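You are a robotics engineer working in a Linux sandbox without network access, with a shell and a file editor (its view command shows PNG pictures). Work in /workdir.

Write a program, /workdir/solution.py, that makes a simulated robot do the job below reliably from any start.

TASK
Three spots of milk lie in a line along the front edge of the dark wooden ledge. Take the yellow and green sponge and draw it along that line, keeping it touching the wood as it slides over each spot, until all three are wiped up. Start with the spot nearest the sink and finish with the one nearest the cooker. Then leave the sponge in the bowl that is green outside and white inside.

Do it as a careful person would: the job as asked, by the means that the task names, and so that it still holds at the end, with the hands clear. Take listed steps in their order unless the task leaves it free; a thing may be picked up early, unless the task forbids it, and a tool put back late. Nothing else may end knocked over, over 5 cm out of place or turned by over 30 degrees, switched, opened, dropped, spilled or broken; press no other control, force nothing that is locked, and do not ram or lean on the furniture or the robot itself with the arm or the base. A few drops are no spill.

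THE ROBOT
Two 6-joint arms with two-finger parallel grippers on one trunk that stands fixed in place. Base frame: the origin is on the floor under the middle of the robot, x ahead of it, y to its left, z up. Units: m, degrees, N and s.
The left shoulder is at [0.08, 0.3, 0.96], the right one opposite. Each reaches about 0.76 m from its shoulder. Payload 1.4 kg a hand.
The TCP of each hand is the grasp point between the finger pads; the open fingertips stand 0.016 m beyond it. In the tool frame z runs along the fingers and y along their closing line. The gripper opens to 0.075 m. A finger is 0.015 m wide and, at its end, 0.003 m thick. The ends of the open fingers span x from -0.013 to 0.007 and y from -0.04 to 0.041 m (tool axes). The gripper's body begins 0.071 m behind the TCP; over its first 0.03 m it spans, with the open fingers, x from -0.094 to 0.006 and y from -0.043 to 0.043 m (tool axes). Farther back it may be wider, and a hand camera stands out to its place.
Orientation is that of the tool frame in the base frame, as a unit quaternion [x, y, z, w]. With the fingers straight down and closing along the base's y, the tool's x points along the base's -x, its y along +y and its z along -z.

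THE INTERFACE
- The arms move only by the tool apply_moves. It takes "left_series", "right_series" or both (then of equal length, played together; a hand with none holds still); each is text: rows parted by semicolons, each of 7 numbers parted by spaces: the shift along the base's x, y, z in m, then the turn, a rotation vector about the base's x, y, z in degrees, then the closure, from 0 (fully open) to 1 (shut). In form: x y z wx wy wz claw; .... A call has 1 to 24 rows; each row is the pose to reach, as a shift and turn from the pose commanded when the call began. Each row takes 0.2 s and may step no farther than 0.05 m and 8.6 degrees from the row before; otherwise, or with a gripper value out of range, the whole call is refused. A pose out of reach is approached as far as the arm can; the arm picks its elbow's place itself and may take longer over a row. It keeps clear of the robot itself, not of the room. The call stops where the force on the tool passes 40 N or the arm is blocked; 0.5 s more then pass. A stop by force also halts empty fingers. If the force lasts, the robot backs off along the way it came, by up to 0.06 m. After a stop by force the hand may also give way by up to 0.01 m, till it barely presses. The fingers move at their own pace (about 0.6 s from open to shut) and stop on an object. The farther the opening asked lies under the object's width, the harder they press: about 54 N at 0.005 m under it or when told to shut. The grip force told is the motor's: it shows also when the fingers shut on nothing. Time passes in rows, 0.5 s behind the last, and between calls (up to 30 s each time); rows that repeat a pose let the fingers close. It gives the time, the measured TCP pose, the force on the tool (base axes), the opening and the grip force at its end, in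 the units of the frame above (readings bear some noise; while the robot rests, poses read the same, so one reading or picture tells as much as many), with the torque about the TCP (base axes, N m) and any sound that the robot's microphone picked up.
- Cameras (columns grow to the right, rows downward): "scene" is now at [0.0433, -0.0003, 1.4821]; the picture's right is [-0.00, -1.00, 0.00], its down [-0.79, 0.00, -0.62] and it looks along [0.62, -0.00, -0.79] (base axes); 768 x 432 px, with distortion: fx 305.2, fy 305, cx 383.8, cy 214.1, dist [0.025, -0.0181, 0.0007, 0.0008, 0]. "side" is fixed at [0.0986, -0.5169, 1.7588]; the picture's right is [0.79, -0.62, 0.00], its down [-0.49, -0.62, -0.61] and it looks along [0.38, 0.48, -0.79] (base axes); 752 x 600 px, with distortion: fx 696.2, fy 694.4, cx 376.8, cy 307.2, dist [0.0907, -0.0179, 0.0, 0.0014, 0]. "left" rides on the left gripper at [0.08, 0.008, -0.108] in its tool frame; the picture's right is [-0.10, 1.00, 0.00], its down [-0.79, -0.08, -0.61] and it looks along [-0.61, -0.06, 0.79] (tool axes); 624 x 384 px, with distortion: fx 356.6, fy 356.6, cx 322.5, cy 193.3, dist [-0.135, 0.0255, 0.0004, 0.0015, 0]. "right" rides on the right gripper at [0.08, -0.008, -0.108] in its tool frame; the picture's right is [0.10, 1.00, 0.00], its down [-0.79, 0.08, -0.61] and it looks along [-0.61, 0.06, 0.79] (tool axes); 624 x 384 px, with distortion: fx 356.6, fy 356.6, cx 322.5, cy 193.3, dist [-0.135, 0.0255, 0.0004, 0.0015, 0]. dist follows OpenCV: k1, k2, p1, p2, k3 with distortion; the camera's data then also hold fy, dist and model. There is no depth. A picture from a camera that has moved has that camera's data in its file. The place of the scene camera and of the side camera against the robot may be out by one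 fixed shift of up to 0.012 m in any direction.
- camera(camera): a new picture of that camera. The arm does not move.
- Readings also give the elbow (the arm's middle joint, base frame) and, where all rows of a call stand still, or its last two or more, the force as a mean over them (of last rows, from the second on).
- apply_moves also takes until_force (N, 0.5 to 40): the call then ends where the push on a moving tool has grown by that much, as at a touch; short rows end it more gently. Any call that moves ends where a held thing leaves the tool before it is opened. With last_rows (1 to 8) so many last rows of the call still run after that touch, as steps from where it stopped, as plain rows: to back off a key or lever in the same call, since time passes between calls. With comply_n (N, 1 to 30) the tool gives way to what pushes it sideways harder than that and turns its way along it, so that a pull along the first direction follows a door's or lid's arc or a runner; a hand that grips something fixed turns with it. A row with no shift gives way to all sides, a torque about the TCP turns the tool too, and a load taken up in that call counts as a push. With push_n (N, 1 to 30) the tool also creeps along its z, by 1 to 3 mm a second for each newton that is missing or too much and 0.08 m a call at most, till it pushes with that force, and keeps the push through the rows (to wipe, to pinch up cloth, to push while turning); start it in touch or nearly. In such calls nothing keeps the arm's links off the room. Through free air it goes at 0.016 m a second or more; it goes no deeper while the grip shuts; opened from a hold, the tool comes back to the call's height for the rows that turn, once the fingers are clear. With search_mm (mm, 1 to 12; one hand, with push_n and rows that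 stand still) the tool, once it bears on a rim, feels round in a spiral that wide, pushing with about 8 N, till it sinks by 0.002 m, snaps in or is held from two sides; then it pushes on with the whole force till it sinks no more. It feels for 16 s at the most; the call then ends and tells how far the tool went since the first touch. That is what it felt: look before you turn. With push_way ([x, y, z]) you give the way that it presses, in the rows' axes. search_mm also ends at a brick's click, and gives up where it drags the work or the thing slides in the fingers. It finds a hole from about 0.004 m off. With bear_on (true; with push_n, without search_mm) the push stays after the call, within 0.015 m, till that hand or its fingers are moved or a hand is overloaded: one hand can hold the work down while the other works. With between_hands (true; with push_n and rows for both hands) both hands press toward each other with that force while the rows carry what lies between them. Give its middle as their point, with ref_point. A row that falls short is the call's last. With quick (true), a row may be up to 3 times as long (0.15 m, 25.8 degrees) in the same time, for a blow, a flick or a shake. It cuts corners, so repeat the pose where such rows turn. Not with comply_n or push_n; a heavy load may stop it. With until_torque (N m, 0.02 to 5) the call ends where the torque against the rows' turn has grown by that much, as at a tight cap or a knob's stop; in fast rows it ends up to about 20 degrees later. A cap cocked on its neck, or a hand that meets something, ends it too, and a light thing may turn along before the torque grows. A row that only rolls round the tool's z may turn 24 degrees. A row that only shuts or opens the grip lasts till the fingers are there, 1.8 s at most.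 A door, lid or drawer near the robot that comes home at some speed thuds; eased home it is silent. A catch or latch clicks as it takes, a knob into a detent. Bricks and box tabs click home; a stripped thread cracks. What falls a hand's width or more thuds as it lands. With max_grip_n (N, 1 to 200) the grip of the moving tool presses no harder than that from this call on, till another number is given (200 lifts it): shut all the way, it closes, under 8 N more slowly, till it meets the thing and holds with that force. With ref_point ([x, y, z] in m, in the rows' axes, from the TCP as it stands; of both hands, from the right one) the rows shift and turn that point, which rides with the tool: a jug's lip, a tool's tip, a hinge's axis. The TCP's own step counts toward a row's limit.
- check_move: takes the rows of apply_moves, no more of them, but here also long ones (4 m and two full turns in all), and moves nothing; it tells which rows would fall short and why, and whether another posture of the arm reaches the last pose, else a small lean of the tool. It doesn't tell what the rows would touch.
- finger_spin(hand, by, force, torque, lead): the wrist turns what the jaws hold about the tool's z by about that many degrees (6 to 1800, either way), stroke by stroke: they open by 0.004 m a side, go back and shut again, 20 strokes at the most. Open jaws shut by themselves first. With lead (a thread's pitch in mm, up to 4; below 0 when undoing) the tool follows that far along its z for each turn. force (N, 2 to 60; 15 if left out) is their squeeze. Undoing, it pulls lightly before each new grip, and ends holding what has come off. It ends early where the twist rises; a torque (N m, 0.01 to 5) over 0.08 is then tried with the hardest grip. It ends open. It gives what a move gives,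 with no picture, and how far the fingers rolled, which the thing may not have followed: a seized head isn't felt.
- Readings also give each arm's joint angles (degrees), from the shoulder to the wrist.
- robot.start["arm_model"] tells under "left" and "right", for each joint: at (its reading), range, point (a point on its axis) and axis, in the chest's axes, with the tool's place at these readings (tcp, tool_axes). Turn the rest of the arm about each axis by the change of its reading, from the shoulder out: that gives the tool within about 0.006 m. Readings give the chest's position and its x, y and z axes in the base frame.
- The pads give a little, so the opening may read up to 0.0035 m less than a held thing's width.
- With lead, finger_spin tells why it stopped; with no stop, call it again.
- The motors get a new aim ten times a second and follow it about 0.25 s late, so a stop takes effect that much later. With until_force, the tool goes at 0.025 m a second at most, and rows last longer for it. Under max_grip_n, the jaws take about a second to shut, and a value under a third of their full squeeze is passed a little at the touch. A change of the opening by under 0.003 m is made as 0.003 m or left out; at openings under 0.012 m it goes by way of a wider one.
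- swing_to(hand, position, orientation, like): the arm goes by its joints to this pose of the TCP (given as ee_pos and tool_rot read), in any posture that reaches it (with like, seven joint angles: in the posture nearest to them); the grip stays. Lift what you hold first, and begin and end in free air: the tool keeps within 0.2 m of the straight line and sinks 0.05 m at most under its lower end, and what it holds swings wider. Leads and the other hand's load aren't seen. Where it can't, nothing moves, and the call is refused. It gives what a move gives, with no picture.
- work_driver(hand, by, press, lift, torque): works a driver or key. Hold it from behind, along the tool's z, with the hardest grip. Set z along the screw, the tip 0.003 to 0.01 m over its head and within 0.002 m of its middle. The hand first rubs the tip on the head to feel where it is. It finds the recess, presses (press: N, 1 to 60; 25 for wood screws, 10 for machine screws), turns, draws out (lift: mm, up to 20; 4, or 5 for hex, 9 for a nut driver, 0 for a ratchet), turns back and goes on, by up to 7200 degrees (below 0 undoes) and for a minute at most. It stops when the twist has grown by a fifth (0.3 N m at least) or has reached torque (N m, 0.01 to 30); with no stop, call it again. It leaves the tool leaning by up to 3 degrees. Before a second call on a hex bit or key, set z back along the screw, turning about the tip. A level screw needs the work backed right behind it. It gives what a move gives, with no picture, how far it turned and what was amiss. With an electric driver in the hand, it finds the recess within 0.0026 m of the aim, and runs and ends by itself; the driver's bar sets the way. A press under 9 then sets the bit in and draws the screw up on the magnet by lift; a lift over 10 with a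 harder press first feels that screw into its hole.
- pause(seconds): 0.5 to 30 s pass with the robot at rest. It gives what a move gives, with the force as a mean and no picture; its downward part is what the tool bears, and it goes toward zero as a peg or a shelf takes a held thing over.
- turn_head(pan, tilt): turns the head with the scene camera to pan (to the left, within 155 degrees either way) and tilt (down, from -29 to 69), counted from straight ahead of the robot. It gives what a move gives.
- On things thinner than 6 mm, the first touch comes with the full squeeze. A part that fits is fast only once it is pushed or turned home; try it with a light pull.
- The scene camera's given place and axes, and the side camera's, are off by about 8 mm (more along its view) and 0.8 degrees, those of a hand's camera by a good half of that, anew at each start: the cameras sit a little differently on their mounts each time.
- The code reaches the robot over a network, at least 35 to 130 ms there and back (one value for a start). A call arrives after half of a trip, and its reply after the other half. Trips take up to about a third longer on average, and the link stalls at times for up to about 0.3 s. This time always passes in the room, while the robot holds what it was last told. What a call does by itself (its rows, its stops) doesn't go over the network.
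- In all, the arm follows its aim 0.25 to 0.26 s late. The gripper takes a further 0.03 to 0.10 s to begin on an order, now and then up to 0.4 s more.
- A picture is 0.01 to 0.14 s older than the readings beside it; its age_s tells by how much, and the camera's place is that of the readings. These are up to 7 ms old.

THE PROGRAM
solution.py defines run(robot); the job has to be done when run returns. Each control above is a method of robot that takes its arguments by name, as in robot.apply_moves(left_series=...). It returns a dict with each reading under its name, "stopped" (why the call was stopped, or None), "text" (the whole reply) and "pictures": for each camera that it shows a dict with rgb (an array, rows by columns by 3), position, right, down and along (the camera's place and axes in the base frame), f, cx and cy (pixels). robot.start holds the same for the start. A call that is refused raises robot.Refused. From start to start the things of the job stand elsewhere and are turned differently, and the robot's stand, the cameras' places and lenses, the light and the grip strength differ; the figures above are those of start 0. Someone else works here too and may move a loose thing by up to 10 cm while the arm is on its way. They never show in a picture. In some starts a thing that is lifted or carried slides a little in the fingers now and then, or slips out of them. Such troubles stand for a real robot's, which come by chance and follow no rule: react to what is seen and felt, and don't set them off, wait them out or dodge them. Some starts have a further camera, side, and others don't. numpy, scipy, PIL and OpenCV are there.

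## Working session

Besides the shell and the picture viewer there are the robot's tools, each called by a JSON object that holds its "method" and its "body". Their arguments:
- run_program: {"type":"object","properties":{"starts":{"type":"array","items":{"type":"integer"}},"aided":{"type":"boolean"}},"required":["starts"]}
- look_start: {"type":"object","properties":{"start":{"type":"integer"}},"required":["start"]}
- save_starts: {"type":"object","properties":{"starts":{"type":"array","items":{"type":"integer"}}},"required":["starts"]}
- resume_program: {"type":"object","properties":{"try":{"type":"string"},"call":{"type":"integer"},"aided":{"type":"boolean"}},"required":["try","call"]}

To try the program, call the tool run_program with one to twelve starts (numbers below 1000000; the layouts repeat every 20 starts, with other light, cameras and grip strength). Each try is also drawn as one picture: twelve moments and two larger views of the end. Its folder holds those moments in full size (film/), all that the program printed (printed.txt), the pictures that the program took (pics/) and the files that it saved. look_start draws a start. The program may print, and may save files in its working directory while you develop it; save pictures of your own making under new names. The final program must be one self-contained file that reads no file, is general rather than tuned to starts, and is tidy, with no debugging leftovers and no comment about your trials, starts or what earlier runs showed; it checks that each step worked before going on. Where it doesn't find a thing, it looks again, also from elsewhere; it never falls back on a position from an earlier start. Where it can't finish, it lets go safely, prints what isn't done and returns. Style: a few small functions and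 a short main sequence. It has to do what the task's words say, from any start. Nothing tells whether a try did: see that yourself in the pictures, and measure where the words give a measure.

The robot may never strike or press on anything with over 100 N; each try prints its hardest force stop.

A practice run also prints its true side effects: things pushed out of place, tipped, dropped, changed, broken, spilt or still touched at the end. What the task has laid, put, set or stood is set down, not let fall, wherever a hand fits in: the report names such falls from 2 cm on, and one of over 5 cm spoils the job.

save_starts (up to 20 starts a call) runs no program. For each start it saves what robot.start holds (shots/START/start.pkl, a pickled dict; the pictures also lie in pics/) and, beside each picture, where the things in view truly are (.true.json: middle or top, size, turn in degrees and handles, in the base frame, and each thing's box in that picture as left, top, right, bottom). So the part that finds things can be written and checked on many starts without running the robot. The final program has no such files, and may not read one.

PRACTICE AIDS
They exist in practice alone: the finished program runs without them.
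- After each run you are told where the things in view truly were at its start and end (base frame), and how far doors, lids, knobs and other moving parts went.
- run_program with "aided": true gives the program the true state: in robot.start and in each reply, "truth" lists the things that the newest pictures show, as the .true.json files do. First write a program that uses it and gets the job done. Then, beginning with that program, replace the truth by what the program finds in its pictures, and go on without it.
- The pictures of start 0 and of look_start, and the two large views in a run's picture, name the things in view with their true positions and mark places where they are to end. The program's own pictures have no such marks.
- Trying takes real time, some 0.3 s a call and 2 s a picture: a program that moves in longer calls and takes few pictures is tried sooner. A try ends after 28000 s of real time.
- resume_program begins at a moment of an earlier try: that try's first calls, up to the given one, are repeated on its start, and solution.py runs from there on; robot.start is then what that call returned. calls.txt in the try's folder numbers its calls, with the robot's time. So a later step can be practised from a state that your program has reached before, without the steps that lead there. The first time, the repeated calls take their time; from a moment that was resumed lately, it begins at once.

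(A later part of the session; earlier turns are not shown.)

View /workdir/dev/v.png

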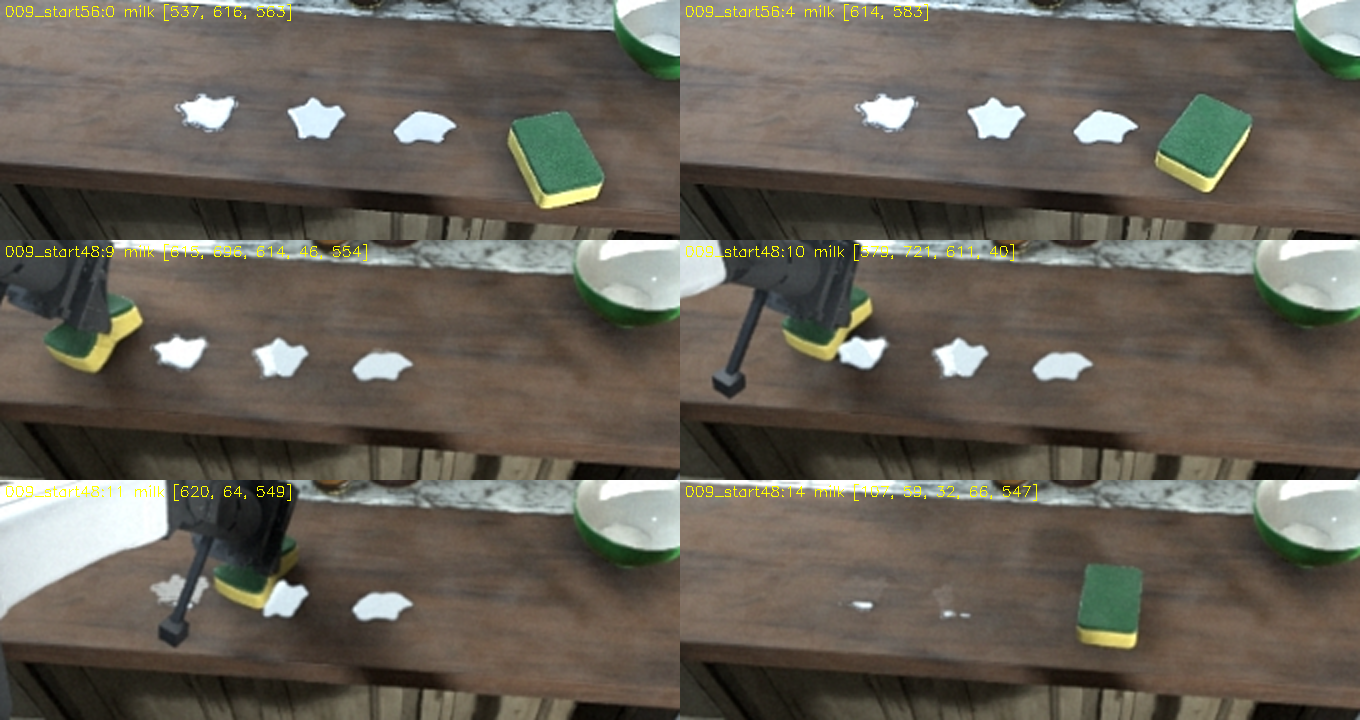

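```bash
cd /workdir; ls; ls dev; wc -l dev/p*.py; cat dev/p1_vision.py
```

```text
__pycache__
dev
pics
runs
shots
solution.py
start0
brief.sh
build.sh
common.py
crop.py
e1.py
e2.py
fing.py
hand.png
kin.py
lib0.py
m0.png
m12.png
m16.png
m4.png
m8.png
mont.py
old
ortho.png
p1_vision.py
p2_arm.py
p3_plan.py
p4_job.py
p9_dev.py
summ.py
t1.py
t10.py
t11.py
t12.py
t13.py
t14.py
t15.py
t16.py
t2.py
t3.py
t4.py
t5.py
t6.py
t7.py
t8.py
t9.py
v.png
  357 dev/p1_vision.py
  171 dev/p2_arm.py
  145 dev/p3_plan.py
  238 dev/p4_job.py
  131 dev/p9_dev.py
 1042 total
"""Wipe three spots of milk off the ledge with the sponge, then leave the sponge in the green bowl.

The left arm wipes and the right arm serves the bowl; the sponge changes hands by being laid on the
ledge. The head camera finds the things, and each hand's own camera guides its fingers round the sponge.
"""
import itertools
import math
from collections import namedtuple

import cv2
import numpy as np
from scipy.optimize import least_squares
from scipy.spatial.transform import Rotation

LEDGE_Z = 0.91
SPONGE_SIZE = np.array([0.098, 0.066, 0.035])
PAD_Z = 0.0085           # where the green pad begins, above the sponge's middle
BOWL_RADIUS = 0.074
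RIM_Z = LEDGE_Z + 0.068
JAW = 0.075
UP = np.array([0.0, 0.0, 1.0])

Pose = namedtuple("Pose", "p R")
Sponge = namedtuple("Sponge", "p yaw rest")      # p: on the ledge under its middle; rest: its roll, 0 with the pad up


class Setback(Exception):
    """A step did not work; the job goes on from a fresh look."""


# ---------------------------------------------------------------- geometry

def turn(axes, *degrees):
    """Rotations about the named axes; the angles may be arrays."""
    angles = np.stack(np.broadcast_arrays(*degrees), -1)
    flat = Rotation.from_euler(axes, angles.reshape(-1, len(axes)), degrees=True).as_matrix()
    return flat.reshape(angles.shape[:-1] + (3, 3))


def rotvec(R):
    return Rotation.from_matrix(R).as_rotvec(degrees=True)


def from_rotvec(w):
    return Rotation.from_rotvec(w, degrees=True).as_matrix()


def tool(yaw, lean, roll=0.0):
    """Fingers down, leaning forward by lean, then rolled about the heading and turned to yaw."""
    return turn("ZXY", yaw, roll, -lean) * [-1, 1, -1]


def tool_angles(R):
    yaw, roll, back = Rotation.from_matrix(R * [-1, 1, -1]).as_euler("ZXY", degrees=True)
    return np.array([yaw, -back, roll])


def rotate(R, v):
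    return np.einsum("...ij,...j->...i", R, v)


def moved(pose, shift):
    return Pose(pose.p + shift, pose.R)


def heading(yaw):
    return np.array([math.cos(math.radians(yaw)), math.sin(math.radians(yaw)), 0.0])


def bearing(way):
    return math.degrees(math.atan2(way[1], way[0]))


def on_ledge(point):
    return np.array([point[0], point[1], LEDGE_Z])


def flat_distance(a, b):
    return np.linalg.norm((np.asarray(a) - b)[..., :2], axis=-1)


def combinations(*choices):
    """Every way to pick one value from each of the choices, as one row for each choice."""
    return np.array(list(itertools.product(*choices))).T


def cube(reach, count):
    return combinations(*[np.linspace(-reach, reach, count)] * 3).T


def flat_shifts(reach, count):
    return combinations(*[np.linspace(-reach, reach, count)] * 2, [0]).T


def sponge_pose(sponge):
    return Pose(sponge.p + UP * sponge_size(sponge.rest)[2] / 2, turn("ZX", sponge.yaw, sponge.rest))


def sponge_size(rest):
    """Length, width and height of the sponge as it lies."""
    return np.abs(turn("x", rest)) @ SPONGE_SIZE


# ---------------------------------------------------------------- pictures

class View:
    """A picture with its camera model; mount replaces the camera's given pose."""

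    def __init__(self, picture, mount=None):
        self.rgb = picture["rgb"].astype(np.float32)
        axes = np.column_stack([picture[k] for k in ("right", "down", "along")])
        self.pose = mount or Pose(np.array(picture["position"], float), axes)
        self.focal = np.array([picture["f"], picture.get("fy", picture["f"])])
        self.centre = np.array([picture["cx"], picture["cy"]])
        self.dist = picture.get("dist", np.zeros(5))

    def project(self, points):
        local = (points - self.pose.p) @ self.pose.R
        x, y = np.moveaxis(local[..., :2] / np.maximum(local[..., 2:], 1e-3), -1, 0)
        k1, k2, p1, p2, k3 = self.dist
        r = np.minimum(x * x + y * y, 2.5)
        gain = 1 + r * (k1 + r * (k2 + r * k3))
        bent = [x * gain + 2 * p1 * x * y + p2 * (r + 2 * x * x), y * gain + p1 * (r + 2 * y * y) + 2 * p2 * x * y]
        return np.stack(bent, -1) * self.focal + self.centre

    def sample(self, image, points, beyond=cv2.BORDER_CONSTANT):
        """The image's values at a two-dimensional array of points in space."""
        uv = self.project(points).astype(np.float32)
        return cv2.remap(image, uv[..., 0], uv[..., 1], cv2.INTER_LINEAR, borderMode=beyond)

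    def colours(self, grey=None):
        """Masks of green and yellow, balanced on the grey points or else on the bright parts."""
        log = np.log(cv2.GaussianBlur(self.rgb, (0, 0), 0.8) + 6)
        tint = np.dstack([log[..., 1] - log[..., 0], log[..., 1] - log[..., 2]])
        if grey is None:
            neutral = tint[(self.rgb.max(2) < 240) & (self.rgb.mean(2) > np.percentile(self.rgb.mean(2), 70))]
        else:
            neutral = self.sample(tint, grey[None])[0]
        over_red, over_blue = np.moveaxis(tint - np.median(neutral, axis=0), -1, 0)
        green = (over_red > 0.13) & (over_red + over_blue > 0.17)
        yellow = ~green & (over_red > -0.28) & (over_blue > np.maximum(0.25 - over_red, 0.32 + over_red))
        return green.astype(np.uint8), yellow.astype(np.uint8)


def table_grid(z, step=0.002):
    """Points at height z over the space before the robot."""
    x, y = np.meshgrid(np.arange(0.28, 0.84, step), np.arange(-0.56, 0.62, step), indexing="ij")
    return np.dstack([x, y, np.full(x.shape, z)])


def blobs(mask):
    count, labels, stats, _ = cv2.connectedComponentsWithStats(mask.astype(np.uint8))
    return [labels == i for i in range(1, count) if stats[i, cv2.CC_STAT_AREA] > 20]


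def finger_edges():
    """Points on the edges of the open fingers, and the edges' directions, in the tool frame."""
    outer = [(6, 3.1, 14), (6, 4.8, 4), (6, 6.2, -4), (6, 8, -12), (6, 15.8, -30), (6, 23.3, -49), (6, 24.1, -57)]
    inner = [(-9.2, 0, 13), (-21.1, 0, 0), (-29.3, 0, -15), (-37.3, 0, -30), (-49.4, 0, -45)]
    root, tip = [(6, 3, -59.5), (6, 21, -59.5)], [(6, 0, 16), (6, 3, 16)]
    points, ways = [], []
    for (line, count), side in itertools.product(((outer, 5), (inner, 7), (root, 10), (tip, 4)), (1, -1)):
        line = (np.array(line) / 1000 + [0, JAW / 2, 0]) * [1, side, 1]
        for a, b in zip(line, line[1:]):
            points += [a + (b - a) * (k + 0.5) / count for k in range(count)]
            ways += [(b - a) / np.linalg.norm(b - a)] * count
    return np.array(points), np.array(ways)


def fit_mount(view):
    """The hand camera's true pose in the tool frame, from where it sees the open fingers."""
    points, ways = finger_edges()
    along = view.project(points + 0.001 * ways) - view.project(points)
    tx, ty = (along / np.linalg.norm(along, axis=1, keepdims=True)).T[..., None]
    shift = np.zeros(3)
    for blur, reach, count in ((2.0, 0.016, 21), (1.2, 0.0018, 7), (1.2, 0.0006, 7)):
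        r, g, b = cv2.split(cv2.GaussianBlur(np.log(view.rgb + 12), (0, 0), blur))
        image = np.dstack([(r + g + b) / 3, 2 * (r - b), 2 * (r - g)]) * blur / 8
        shifts = shift + cube(reach, count)
        gx, gy = (view.sample(cv2.Sobel(image, -1, *d), points - shifts[:, None]) for d in ((1, 0), (0, 1)))
        edge = np.maximum(np.linalg.norm(gx * ty - gy * tx, axis=2) - np.linalg.norm(gx * tx + gy * ty, axis=2), 0)
        shift = shifts[(edge / (edge + 0.05)).mean(1).argmax()]
    return Pose(view.pose.p + shift, view.pose.R)


def sponge_slab(low, high):
    """Surface points of the sponge between two heights, in its own frame."""
    corner, edge = 0.008, 0.003
    angle = np.radians(np.arange(7.5, 360, 15))
    way = np.column_stack([np.cos(angle), np.sin(angle)])
    rings = []
    for z in (low, low + edge / 3, low + edge, high - edge, high - edge / 3, high):
        inset = edge - math.sqrt(max(edge ** 2 - max(abs(z) - SPONGE_SIZE[2] / 2 + edge, 0) ** 2, 0))
        ring = np.sign(way) * (SPONGE_SIZE[:2] / 2 - corner) + way * (corner - inset)
        rings.append(np.column_stack([ring, np.full(len(ring), z)]))
    return np.vstack(rings)


class SpongeFit:
    """Lays the sponge's outline, and that of its layer nearer the camera, on the picture's colours."""

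    def __init__(self, view, grey=None):
        green, yellow = view.colours(grey)
        count, labels = cv2.connectedComponents(cv2.dilate(green | yellow, np.ones((5, 5), np.uint8)))
        green &= (np.bincount(labels[yellow > 0], minlength=count) > 15)[labels]       # only green next to yellow
        half = SPONGE_SIZE[2] / 2
        self.view, self.mask = view, cv2.morphologyEx(green | yellow, cv2.MORPH_CLOSE, np.ones((3, 3), np.uint8))
        self.whole = sponge_slab(-half, half), self.signed_distance(self.mask)
        self.pad = sponge_slab(PAD_Z, half), self.signed_distance(green)
        self.foam = sponge_slab(-half, PAD_Z), self.signed_distance(yellow)

    @staticmethod
    def signed_distance(mask):
        """Pixels to the mask's border; where the picture's edge cuts the mask, that edge counts as border."""
        mask = np.pad(mask[1:-1, 1:-1], 1)
        inside, outside = (cv2.distanceTransform(m, cv2.DIST_L2, 5) for m in (mask, 1 - mask))
        return cv2.GaussianBlur(np.where(mask > 0, 0.5 - inside, outside - 0.5), (0, 0), 0.7)

    def outlines(self, pose):
        layer = self.pad if (self.view.pose.p - pose.p) @ pose.R[:, 2] > PAD_Z else self.foam
        for points, distance in (self.whole, layer):
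            uv = self.view.project(points @ pose.R.T + pose.p)
            hull = cv2.convexHull(uv.astype(np.float32), returnPoints=False).ravel()
            hull = np.r_[hull, hull[0]]
            way = np.r_[0, np.cumsum(np.linalg.norm(np.diff(uv[hull], axis=0), axis=1))]
            marks = np.linspace(0, way[-1], 70, endpoint=False)
            yield np.column_stack([np.interp(marks, way, c) for c in points[hull].T]), distance

    def misfit(self, outlines, R, places):
        """Pixels from each outline point to its colour's border, for each of the places."""
        return np.hstack([self.view.sample(d, o @ R.T + places[:, None], cv2.BORDER_REPLICATE) for o, d in outlines])

    def mismatch(self, pose, shifts):
        """The size of the misfit for each shift of the pose, and four pixels more outside the picture."""
        outlines, places = list(self.outlines(pose)), pose.p + shifts
        points = np.vstack([outline for outline, _ in outlines]) @ pose.R.T + places[:, None]
        outside = 1 - self.view.sample(np.ones_like(self.mask), points)
        return np.abs(self.misfit(outlines, pose.R, places)) + 4 * outside

    def search(self, guesses, shifts, blur):
        """The best of the guessed poses, each tried with all shifts."""
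        costs = np.array([np.minimum(self.mismatch(pose, shifts), blur).mean(1) for pose in guesses])
        guess, shift = np.unravel_index(costs.argmin(), costs.shape)
        return moved(guesses[guess], shifts[shift])

    def refine(self, guess, shift_spread, turn_spread, pixels):
        """The fitted pose, and the share of its outline that lies on the borders."""
        spread, x = np.r_[shift_spread, turn_spread], np.zeros(6)

        def posed(x):
            return Pose(guess.p + x[:3] * spread[:3], from_rotvec(x[3:] * spread[3:]) @ guess.R)

        def residuals(x, outlines, scale):
            pose = posed(x)
            e = self.misfit(outlines, pose.R, pose.p[None])[0] / scale
            return np.r_[e / np.sqrt(1 + e * e), 0.7 * x]

        def slopes(x, *args):
            return np.column_stack([(residuals(x + d, *args) - residuals(x - d, *args)) / 0.06 for d in 0.03 * np.eye(6)])

        for scale in (4 * pixels, 2 * pixels, pixels):
            outlines = list(self.outlines(posed(x)))
            x = least_squares(residuals, x, slopes, args=(outlines, scale), max_nfev=15).x
        return posed(x), np.mean(self.mismatch(posed(x), np.zeros((1, 3))) < 1.5 * pixels)


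def find_sponge(view, bowl):
    """The sponge as it lies on the ledge, on whichever side, or None."""
    fit, grid = SpongeFit(view), table_grid(LEDGE_Z + 0.025)
    green, yellow = (view.sample(mask, grid) > 0 for mask in view.colours())
    shifts = flat_shifts(0.016, 9)
    best, best_share = None, 0.6
    for blob in blobs(view.sample(fit.mask, grid) & (flat_distance(grid, bowl) > BOWL_RADIUS + 0.008)):
        if not 600 < blob.sum() < 5000 or (blob & yellow).sum() < 40 or (blob & green).sum() < 40:
            continue
        place, green_share = on_ledge(grid[blob].mean(0)), green[blob].mean()
        for rest in (0 if green_share > 0.4 else 180, 90):
            guesses = [sponge_pose(Sponge(place, yaw, rest)) for yaw in range(0, 360 if rest == 90 else 180, 10)]
            pose, share = fit.refine(fit.search(guesses, shifts, 4), [0.02, 0.02, 1e-4], [0.1, 0.1, 15], 1.0)
            if share > best_share:
                best, best_share = Sponge(on_ledge(pose.p), bearing(pose.R[:, 0]), rest), share
    return best


def track_sponge(view, pose):
    """How far sideways of this pose the held sponge is, by the foam and pad at its near end; None if hidden."""
    across, up = combinations(np.linspace(-1.4, 1.4, 15), np.linspace(-1.75, 1.75, 8))
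    inside, beside = np.maximum(np.abs(across), np.abs(up)) < 0.95, np.abs(across) > 1.1
    top = np.column_stack([0.007 * up - 0.04, 0.031 * across, np.full(len(up), 0.014)])
    end = np.column_stack([np.full(len(up), -SPONGE_SIZE[0] / 2), 0.031 * across, 0.013 * up - 0.0045])
    shifts = flat_shifts(0.05, 51)
    green, yellow = (view.sample(mask.astype(np.float32), pose.p + face @ pose.R.T + shifts[:, None])
                     for mask, face in zip(view.colours(), (top, end)))
    foam = yellow[:, inside].mean(1) - yellow[:, ~inside].mean(1)
    score = foam + green[:, inside].mean(1) - green[:, beside].mean(1)
    best = score > score.max() - 0.02
    return shifts[best].mean(0) if foam[best].max() > 0.4 else None


def rearranged(before, now, place):
    """Whether green or yellow shows near the place where the earlier picture had none."""
    grid = table_grid(LEDGE_Z + 0.02)
    old, new = (view.sample(np.maximum(*view.colours()), grid) for view in (before, now))
    fresh = cv2.erode(new, np.ones((3, 3), np.uint8)) > cv2.dilate(old, np.ones((5, 5), np.uint8))
    return fresh[flat_distance(grid, place) < 0.12].sum() > 30


def find_bowl(view):
    """The middle of the bowl's rim, a circle with white within and green below it, or None."""
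    grid = table_grid(RIM_Z)
    green = view.colours()[0]
    light = np.log(view.rgb.min(2) + 10)
    white = ((view.rgb.min(2) > 0.75 * view.rgb.max(2)) & (view.rgb.min(2) > 60)).astype(np.float32)
    near = cv2.dilate(view.sample(green, grid), np.ones((41, 41), np.uint8), iterations=2) > 0
    centres = grid[::2, ::2][near[::2, ::2]][:32000]
    ways = np.array([heading(a) for a in range(0, 360, 6)])
    for _ in range(2):
        if not len(centres):
            return None
        inner, outer = (centres[:, None] + ways * (BOWL_RADIUS + d) for d in (-0.004, 0.004))
        step = np.clip(view.sample(light, inner) - view.sample(light, outer), 0, 0.5) * 2 * view.sample(white, inner)
        crescent = (step * view.sample(green.astype(np.float32), outer)).mean(1)
        score = step.mean(1) + 2 * crescent
        best = score.argmax()
        centre, centres = centres[best], centres[best] + flat_shifts(0.004, 9)
    return centre if crescent[best] > 0.06 and score[best] > 0.45 else None


def sponge_in_bowl(view, bowl):
    grid = table_grid(RIM_Z)
    green, yellow = view.colours()
    return (view.sample(green | yellow, grid)[flat_distance(grid, bowl) < BOWL_RADIUS - 0.006] > 0).mean() > 0.2


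def find_milk(view):
    """White patches with dark wood all round them, as arrays of their points, the leftmost first."""
    grid = table_grid(LEDGE_Z)
    top = view.sample(view.rgb, grid)
    pale, warmth = top.min(2), (top[..., 0] + 4) / (top[..., 2] + 4)
    ground = cv2.medianBlur(pale.astype(np.uint8), 61).astype(np.float32)
    patches = []
    for blob in blobs((pale > 1.4 * ground + 12) & (pale > 0.7 * top.max(2)) & (warmth < 1.15)):
        inner, outer = (cv2.dilate(blob.astype(np.uint8), np.ones((k, k), np.uint8)) > 0 for k in (7, 21))
        ring = outer & ~inner
        on_wood = np.percentile(warmth[ring], 25) > np.median(warmth[blob]) + 0.06
        plain = np.percentile(pale[ring], 80) < min(0.7 * np.median(pale[blob]), 1.7 * np.percentile(pale[ring], 20))
        if on_wood and plain and np.ptp(grid[blob], axis=0).max() < 0.1:
            patches.append(grid[blob])
    return sorted(patches, key=lambda patch: -patch[:, 1].mean())


def find_spots(view):
    """The middles of the three spots in a line, from the sink on the left to the cooker, or None."""
    middles = [(p.min(0) + p.max(0)) / 2 for p in find_milk(view) if len(p) > 150]
    lines = [np.array(three) for three in itertools.combinations(middles, 3)]
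    lines = [line for line in lines if np.ptp(line[:, 0]) < 0.06 and np.ptp(line[:, 1]) < 0.4]
    return min(lines, key=lambda line: flat_distance(line[1], line.mean(0)), default=None)
```

```bash
cd /workdir; cat dev/p2_arm.py dev/p3_plan.py
```

```text
# ---------------------------------------------------------------- the arms

# Balls (x, y, z, radius) in the tool frame that cover the open hand: first its fingertips, last its camera.
HAND = np.array([(x, side * y, z, r) for x, y, z, r in [
    (0.007, 0.040, 0.016, 0), (-0.013, 0.040, 0.016, 0), (0.006, 0.046, -0.012, 0), (0.006, 0.054, -0.03, 0),
    (0.006, 0.062, -0.05, 0), (0.006, 0.062, -0.07, 0), (-0.035, 0.045, -0.02, 0), (-0.06, 0.055, -0.05, 0),
    (-0.094, 0.062, -0.075, 0), (0.04, 0, -0.12, 0.01), (0.092, 0.008, -0.124, 0.018)] for side in (1, -1)])
FINGER_GREY = np.array([(0.006, y, z) for y in (-0.048, -0.044, 0.044, 0.048) for z in np.linspace(-0.05, -0.03, 8)])


def bowl_gap(points, bowl, hollow=False):
    """How far the points are from the bowl, taken as a half ball."""
    out, up = flat_distance(points, bowl), points[..., 2] - RIM_Z
    wall = np.hypot(out, up) - BOWL_RADIUS
    if hollow:
        return np.where(up > 0, np.hypot(out - BOWL_RADIUS, up), np.abs(wall))
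    return np.where(up > 0, np.hypot(np.maximum(out - BOWL_RADIUS, 0), up), wall)


class Arm:
    """One arm. Poses are given as the head camera sees the room; offset and twist lead from there to the readings."""

    def __init__(self, robot, side):
        self.robot, self.side, self.reply = robot, side, robot.start
        self.offset, self.twist = np.zeros(3), np.eye(3)
        self.aim, self.claw, self.held = self.reading, 0.0, None
        self.learn_links(robot.start["arm_model"][side], np.array(robot.start["chest position"]))
        picture = robot.start["pictures"].get(side) or self.picture()
        given, hand = View(picture).pose, self.reading
        self.mount = fit_mount(View(picture, Pose(hand.R.T @ (given.p - hand.p), hand.R.T @ given.R)))
        self.home = Pose(np.array([0.25, 0.48, 1.02]), tool(30, 20)) if side == "left" else \
            Pose(np.array([0.27, -0.40, 1.02]), tool(-10, 20))

    def learn_links(self, model, chest):
        point, swing_axis = np.array(model["point"]) + chest, np.array(model["axis"][5])
        hand = Pose(np.array(model["tcp"]) + chest, np.array(model["tool_axes"]).T)
        wrist = point[5] + swing_axis * ((point[6] - point[5]) @ swing_axis)
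        self.base, self.shoulder = np.r_[point[0, :2], point[1, 2]], flat_distance(point[0], point[1])
        self.links = np.linalg.norm([point[3] - point[1], point[4] - point[3], wrist - point[4]], axis=1)
        self.wrist = hand.R.T @ (wrist - hand.p)
        at, limits = (np.array(model[key])[[1, 3, 4, 5, 6]] for key in ("at", "range"))
        self.limits = limits + (self.joints(hand)[0] - at)[:, None]

    def joints(self, pose):
        """Angles of the five joints beyond the first, and how much the arm lacks of full stretch."""
        upper, fore, last = self.links
        wrist = pose.p + rotate(pose.R, self.wrist) - self.base
        far = np.hypot(wrist[..., 0], wrist[..., 1])
        out, x, z = wrist * [1, 1, 0] / far[..., None], pose.R[..., 0], pose.R[..., 2]
        pitch = np.arctan2((z * out).sum(-1), -z[..., 2])
        swing = np.arcsin(np.clip((z * np.cross(UP, out)).sum(-1), -1, 1))
        roll = np.arccos(np.clip(-(x * out).sum(-1) * np.cos(pitch) - x[..., 2] * np.sin(pitch), -1, 1))
        r, h = far - self.shoulder - last * np.sin(pitch), wrist[..., 2] + last * np.cos(pitch)
        bend = np.arccos(np.clip((r * r + h * h - upper ** 2 - fore ** 2) / (2 * upper * fore), -1, 1))
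        lift = np.arctan2(r, h) - np.arctan2(fore * np.sin(bend), upper + fore * np.cos(bend))
        angles = np.stack(np.broadcast_arrays(lift, bend, np.pi - pitch - lift - bend, swing, roll), -1)
        return np.degrees(angles), upper + fore - np.hypot(r, h)

    def inward(self, point):
        way = (self.base - point) * [1, 1, 0]
        return way / np.linalg.norm(way, axis=-1, keepdims=True)

    def room(self, pose, bowl, hollow=False, floor=None):
        """What these poses have to spare, in metres, of reach and of clearance; below zero they won't do."""
        angles, slack = self.joints(self.as_read(pose))
        spare = np.minimum(angles - self.limits[:, 0], self.limits[:, 1] - angles).min(-1) - 3
        points = pose.p[..., None, :] + HAND[:, :3] @ np.swapaxes(pose.R, -1, -2)
        heights = points[..., 2] - HAND[:, 3]
        clear = heights[..., -2:].min(-1) - LEDGE_Z - 0.008 if floor is None else heights.min(-1) - floor
        if bowl is not None:
            clear = np.minimum(clear, (bowl_gap(points, bowl, hollow) - HAND[:, 3]).min(-1))
        return np.minimum(np.minimum(slack - 0.005, spare * 0.002), clear)

    @property
    def reading(self):
        return Pose(np.array(self.reply[self.side + "_ee_pos"]),
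                    Rotation.from_quat(self.reply[self.side + "_tool_rot"]).as_matrix())

    @property
    def pose(self):
        return Pose(self.reading.p - self.offset, self.twist @ self.reading.R)

    @property
    def gripping(self):
        return self.reply[self.side + "_gripper_force"] > 2 and self.reply[self.side + "_gripper_width"] > 0.008

    def as_read(self, pose):
        return Pose(pose.p + self.offset, self.twist.T @ pose.R)

    def picture(self):
        return self.robot.camera(camera=self.side)["pictures"][self.side]

    def play(self, poses, patience=4):
        """Sends readings' poses as rows; a stop or a lost sponge is a setback."""
        part, rest = poses[:22], poses[22:]
        rows = [np.r_[pose.p - self.aim.p, rotvec(pose.R @ self.aim.R.T), self.claw] for pose in part]
        series = "; ".join(" ".join(f"{value:.5f}" for value in row) for row in rows)
        self.reply = self.robot.apply_moves(**{self.side + "_series": series})
        stopped = self.reply["stopped"]
        self.aim = self.reading if stopped else part[-1]
        if self.held and not self.gripping:
            self.held = None
            raise Setback("the sponge slipped out of the fingers")
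        if stopped:
            if "left the tool" not in stopped or not patience:       # foam that gives way can pass for leaving
                raise Setback(stopped)
            at = np.argmin([np.linalg.norm(pose.p - self.aim.p) for pose in part])
            rest, patience = between(self.aim, part[at], 0.02) + poses[at + 1:], patience - 1
        if rest:
            self.play(rest, patience)

    def move(self, *goals, step=0.03):
        corners = [self.aim] + [self.as_read(goal) for goal in goals]
        self.play([pose for a, b in zip(corners, corners[1:]) for pose in between(a, b, step)])

    def settle(self, goal, step=0.015):
        """Moves to the goal and makes up for what the soft joints leave it short by."""
        self.move(goal, step=step)
        goal = self.as_read(goal)
        for _ in range(3):
            miss = goal.p - self.reading.p
            if np.linalg.norm(miss) < 0.0025 or np.linalg.norm(self.aim.p + miss - goal.p) > 0.02:
                break
            self.play([moved(self.aim, 0.85 * miss)] * 2)

    def travel(self, goal, bowl, floor):
        """Moves to the goal by the shortest way that is within reach and clear of the bowl and the floor height."""
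        start = self.pose
        if np.linalg.norm(self.aim.p - self.reading.p) > 0.016 or np.linalg.norm(rotvec(self.aim.R.T @ self.reading.R)) > 5:
            self.aim = self.reading

        def detours(pose):
            return [[]] + [[moved(pose, UP * up + self.inward(pose.p) * back)]
                           for up, back in ((0.03, 0.04), (0, 0.08), (0.05, 0.1), (0.03, 0.16))]

        def merit(way):
            corners = [start] + way
            poses = Pose(*map(np.array, zip(*(p for a, b in zip(corners, corners[1:]) for p in between(a, b, 0.015)))))
            room = self.room(poses, bowl, floor=floor)
            if self.held and bowl is not None:
                room = np.minimum(room, bowl_gap(held_corners(poses, self.held), bowl).min(-1))
            return -np.maximum(0.015 - room, 0).sum() - 0.002 * len(room)

        self.move(*max((a + b + [goal] for a in detours(start) for b in detours(goal)), key=merit))

    def set_jaws(self, width):
        self.claw = 1 - width / JAW
        self.play([self.aim])

    def sight(self, sponge, reach):
        """Sees the sponge with the hand camera, and so learns where the hand truly is."""
        lying, hand = sponge_pose(sponge), self.pose
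        fit = SpongeFit(View(self.picture(), self.mount), FINGER_GREY)
        guess = Pose(hand.R.T @ (lying.p - hand.p), self.reading.R.T @ lying.R)
        seen, share = fit.refine(fit.search([guess], cube(reach, 19), 15), [0.02] * 3, [4] * 3, 1.5)
        R = lying.R @ seen.R.T
        offset, twist = self.reading.p - lying.p + R @ seen.p, R @ self.reading.R.T
        if share < 0.5 or np.linalg.norm(rotvec(twist)) > 11 or np.linalg.norm(offset) > 0.055:
            self.offset, self.twist = np.zeros(3), np.eye(3)
            raise Setback("the sponge does not lie where it was seen")
        self.offset, self.twist = offset, twist


def between(a, b, step):
    """Poses from a (left out) to b, close enough to be rows."""
    first, last = tool_angles(a.R), tool_angles(b.R)
    count = max(1, math.ceil(np.linalg.norm(b.p - a.p) / step), math.ceil(np.abs(last - first).sum() / 7))
    shares = np.arange(1, count + 1)[:, None] / count
    return [Pose(*pair) for pair in zip(a.p + (b.p - a.p) * shares, tool(*(first + (last - first) * shares).T))]


# ---------------------------------------------------------------- choosing grips and places

LIFT = 0.03
Grip = namedtuple("Grip", "p R ready cost")      # the tool's pose against the lying sponge; arrays hold many
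Held = namedtuple("Held", "grip sponge")         # with the sponge as it lay when it was taken


def pinches(sponge):
    """Grips across the sponge's width; from their ready places the fingers come in along their length."""
    lean, roll, back = combinations((0, 10, 18, 24, 30, 34, 38, 42, 45), (0, -5, 5), (0, 0.01, 0.02))
    R, top = tool(0, lean, roll), sponge_size(sponge.rest)[2]
    tips = 0.2 * top
    p = np.column_stack([-0.004 - back, 0 * back, tips - np.abs(roll) * 0.0003 - (R[:, 2] @ HAND[:4, :3].T).min(1)])
    cost = np.abs(roll) / 8 + back / 0.025 + np.abs(lean - 28) / 60 + np.maximum(lean - 38, 0) / 12
    return Grip(p, R, drawn_back(Pose(p, R), top - tips + 0.006).p, cost)


def presses(sponge):
    """Both fingertips on the sponge's back, best beyond its middle so that it does not roll over when dragged."""
    lean, skew, beyond = combinations((20, 30, 38, 45, 52), (0, -25, 25), (0.18, 0.09, 0, -0.2))
    R, (_, width, top) = tool(90 + skew, lean), sponge_size(sponge.rest)
    p = np.outer(beyond, [0, width, 0]) + UP * (top - 0.021) - R @ [0.007, 0, 0.016]
    return Grip(p, R, p + UP * 0.029, np.abs(lean - 30) / 60 + np.abs(skew) / 50 + 12 * (0.2 - beyond) ** 2)


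def nth(grips, index):
    return Grip(*(field[index] for field in grips))


def hand_at(grip, place, yaw, pitch=0.0):
    """The tool's pose that has the sponge over this place, its far end raised by pitch."""
    R, middle = turn("ZY", yaw, -pitch), UP * SPONGE_SIZE[2] / 2
    return Pose(place + middle + rotate(R, grip.p - middle), R @ grip.R)


def held_sponge(hand, held):
    """The pose of the held sponge's middle."""
    R = hand.R @ held.grip.R.T
    return Pose(hand.p + rotate(R, UP * sponge_size(held.sponge.rest)[2] / 2 - held.grip.p),
                R @ turn("x", held.sponge.rest))


def held_corners(hand, held):
    pose = held_sponge(hand, held)
    return pose.p[..., None, :] + cube(0.47, 2) * SPONGE_SIZE @ np.swapaxes(pose.R, -1, -2)


def poised(grip, place, yaw):
    """The tool's pose with the fingertips just over the sponge."""
    return hand_at(grip._replace(p=grip.ready), place, yaw)


def drawn_back(pose, height):
    along = pose.R[..., 2]
    return moved(pose, along / along[..., 2:] * height)


def raised(arm, pose, height=LIFT):
    return moved(pose, UP * height + arm.inward(pose.p) * 0.03)


def strain(room):
    """The cost of having little room."""
    return np.where(room < 0, np.inf, 4000 * np.maximum(0.025 - room, 0) ** 2)


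def grasp_cost(arm, grips, place, yaw, bowl):
    """The cost of taking or laying the sponge at this place and yaw."""
    grasp, ready = hand_at(grips, place, yaw), poised(grips, place, yaw)
    stages = grasp, ready, raised(arm, ready, 0.025), raised(arm, grasp)
    return grips.cost + strain(np.min([arm.room(stage, bowl) for stage in stages], axis=0))


def stroke(spots, yaw):
    """The sponge's places from before the first spot to beyond the last."""
    way = (spots[-1] - spots[0]) / np.linalg.norm(spots[-1] - spots[0])
    lead = way * (0.085 + 0.0004 * abs(yaw))
    return np.array([spots[0] - lead, *spots, spots[-1] + 0.8 * lead])


def wipe_costs(arm, grips, spots, bowl):
    """The costs of wiping with these grips, and the sponge's yaw for each row of them."""
    yaws = np.array([0, -10, -20, -30])
    rooms = [arm.room(hand_at(grips, stroke(spots, yaw)[:, None], yaw), bowl).min(0) for yaw in yaws]
    return strain(np.array(rooms)) + np.abs(yaws)[:, None] / 100, yaws


def in_bowl(grips, bowl, yaw, pitch):
    """The tool's poses with the sponge just over the rim, and with it resting in the bowl."""
    over = bowl + UP * (0.018 + 0.0007 * pitch)
    return hand_at(grips, over, yaw, pitch), hand_at(grips, bowl - UP * 0.042, yaw, pitch)


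def bowl_costs(arm, grips, bowl):
    """The costs of serving the bowl with these grips, and the sponge's yaw and pitch for each row of them."""
    ways = combinations((0, -20, 20), (0, 5, 10, 15, 20)).T + [bearing(-arm.inward(bowl)), 0]
    costs = [strain(np.min([arm.room(pose, bowl, hollow=True) for pose in in_bowl(grips, bowl, *way)], axis=0))
             + way[1] / 25 + abs(way[0] - ways[0, 0]) / 100 for way in ways]
    return np.reshape(costs, (len(ways), -1)), ways


def grasps(arm, grips, scene, use_cost=0):
    """The ways to take the sponge where it lies, from either end, each with its cost; the cheapest first."""
    sponge = scene.sponge
    ends = sponge._replace(yaw=(sponge.yaw + 180) % 360 - 180), \
        sponge._replace(yaw=sponge.yaw % 360 - 180, rest=-sponge.rest)
    costs = [grasp_cost(arm, grips, end.p, end.yaw, scene.bowl) + use_cost for end in ends]
    ways = [(cost, Held(nth(grips, i), end)) for end, row in zip(ends, costs) for i, cost in enumerate(row)]
    return sorted(ways, key=lambda way: way[0])


def handover_places(taker, use_cost, scene, origin):
    """Free places on the ledge, with yaws, and what it costs the taker to get the sponge from each."""
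    x, y, yaw = combinations(scene.spots[:, 0].mean() + np.array([-0.03, -0.01, 0.02, 0.05, 0.08]),
                             np.arange(-0.16, 0.17, 0.02), range(-60, 61, 10))
    places = np.column_stack([x, y, np.full(len(x), LEDGE_Z)])
    free = flat_distance(places, scene.bowl) > 0.15
    for spot in scene.milk:
        free &= flat_distance(places, spot) > 0.105
    places, yaw = places[free], yaw[free]
    usable = np.isfinite(use_cost)
    grips = nth(pinches(scene.sponge), usable)
    costs = grasp_cost(taker, grips, places[:, None], yaw[:, None], scene.bowl) + use_cost[usable]
    return places, yaw, costs.min(1, initial=np.inf) + 2 * flat_distance(places, origin)


def best_handover(giver, grip, offers, bowl):
    """The cheapest of these places that the giver can serve with this grip: cost, place and yaw."""
    places, yaws, costs = offers
    costs = costs + grasp_cost(giver, grip, places, yaws, bowl)
    if not np.isfinite(costs).any():
        return np.inf, None, None
    return costs.min(), places[costs.argmin()], yaws[costs.argmin()]


def best_transfer(arms, grips, scene, offers):
    """The cheapest way to bring the sponge to one of these places: cost, arm, grip, place and yaw."""
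    plans = []
    for arm in arms:
        for cost, held in grasps(arm, grips, scene)[:24]:
            lay_cost, place, yaw = best_handover(arm, held.grip, offers, scene.bowl)
            plans.append((cost - held.grip.cost + lay_cost, arm, held, place, yaw))
    return min(plans, key=lambda plan: plan[0])
```

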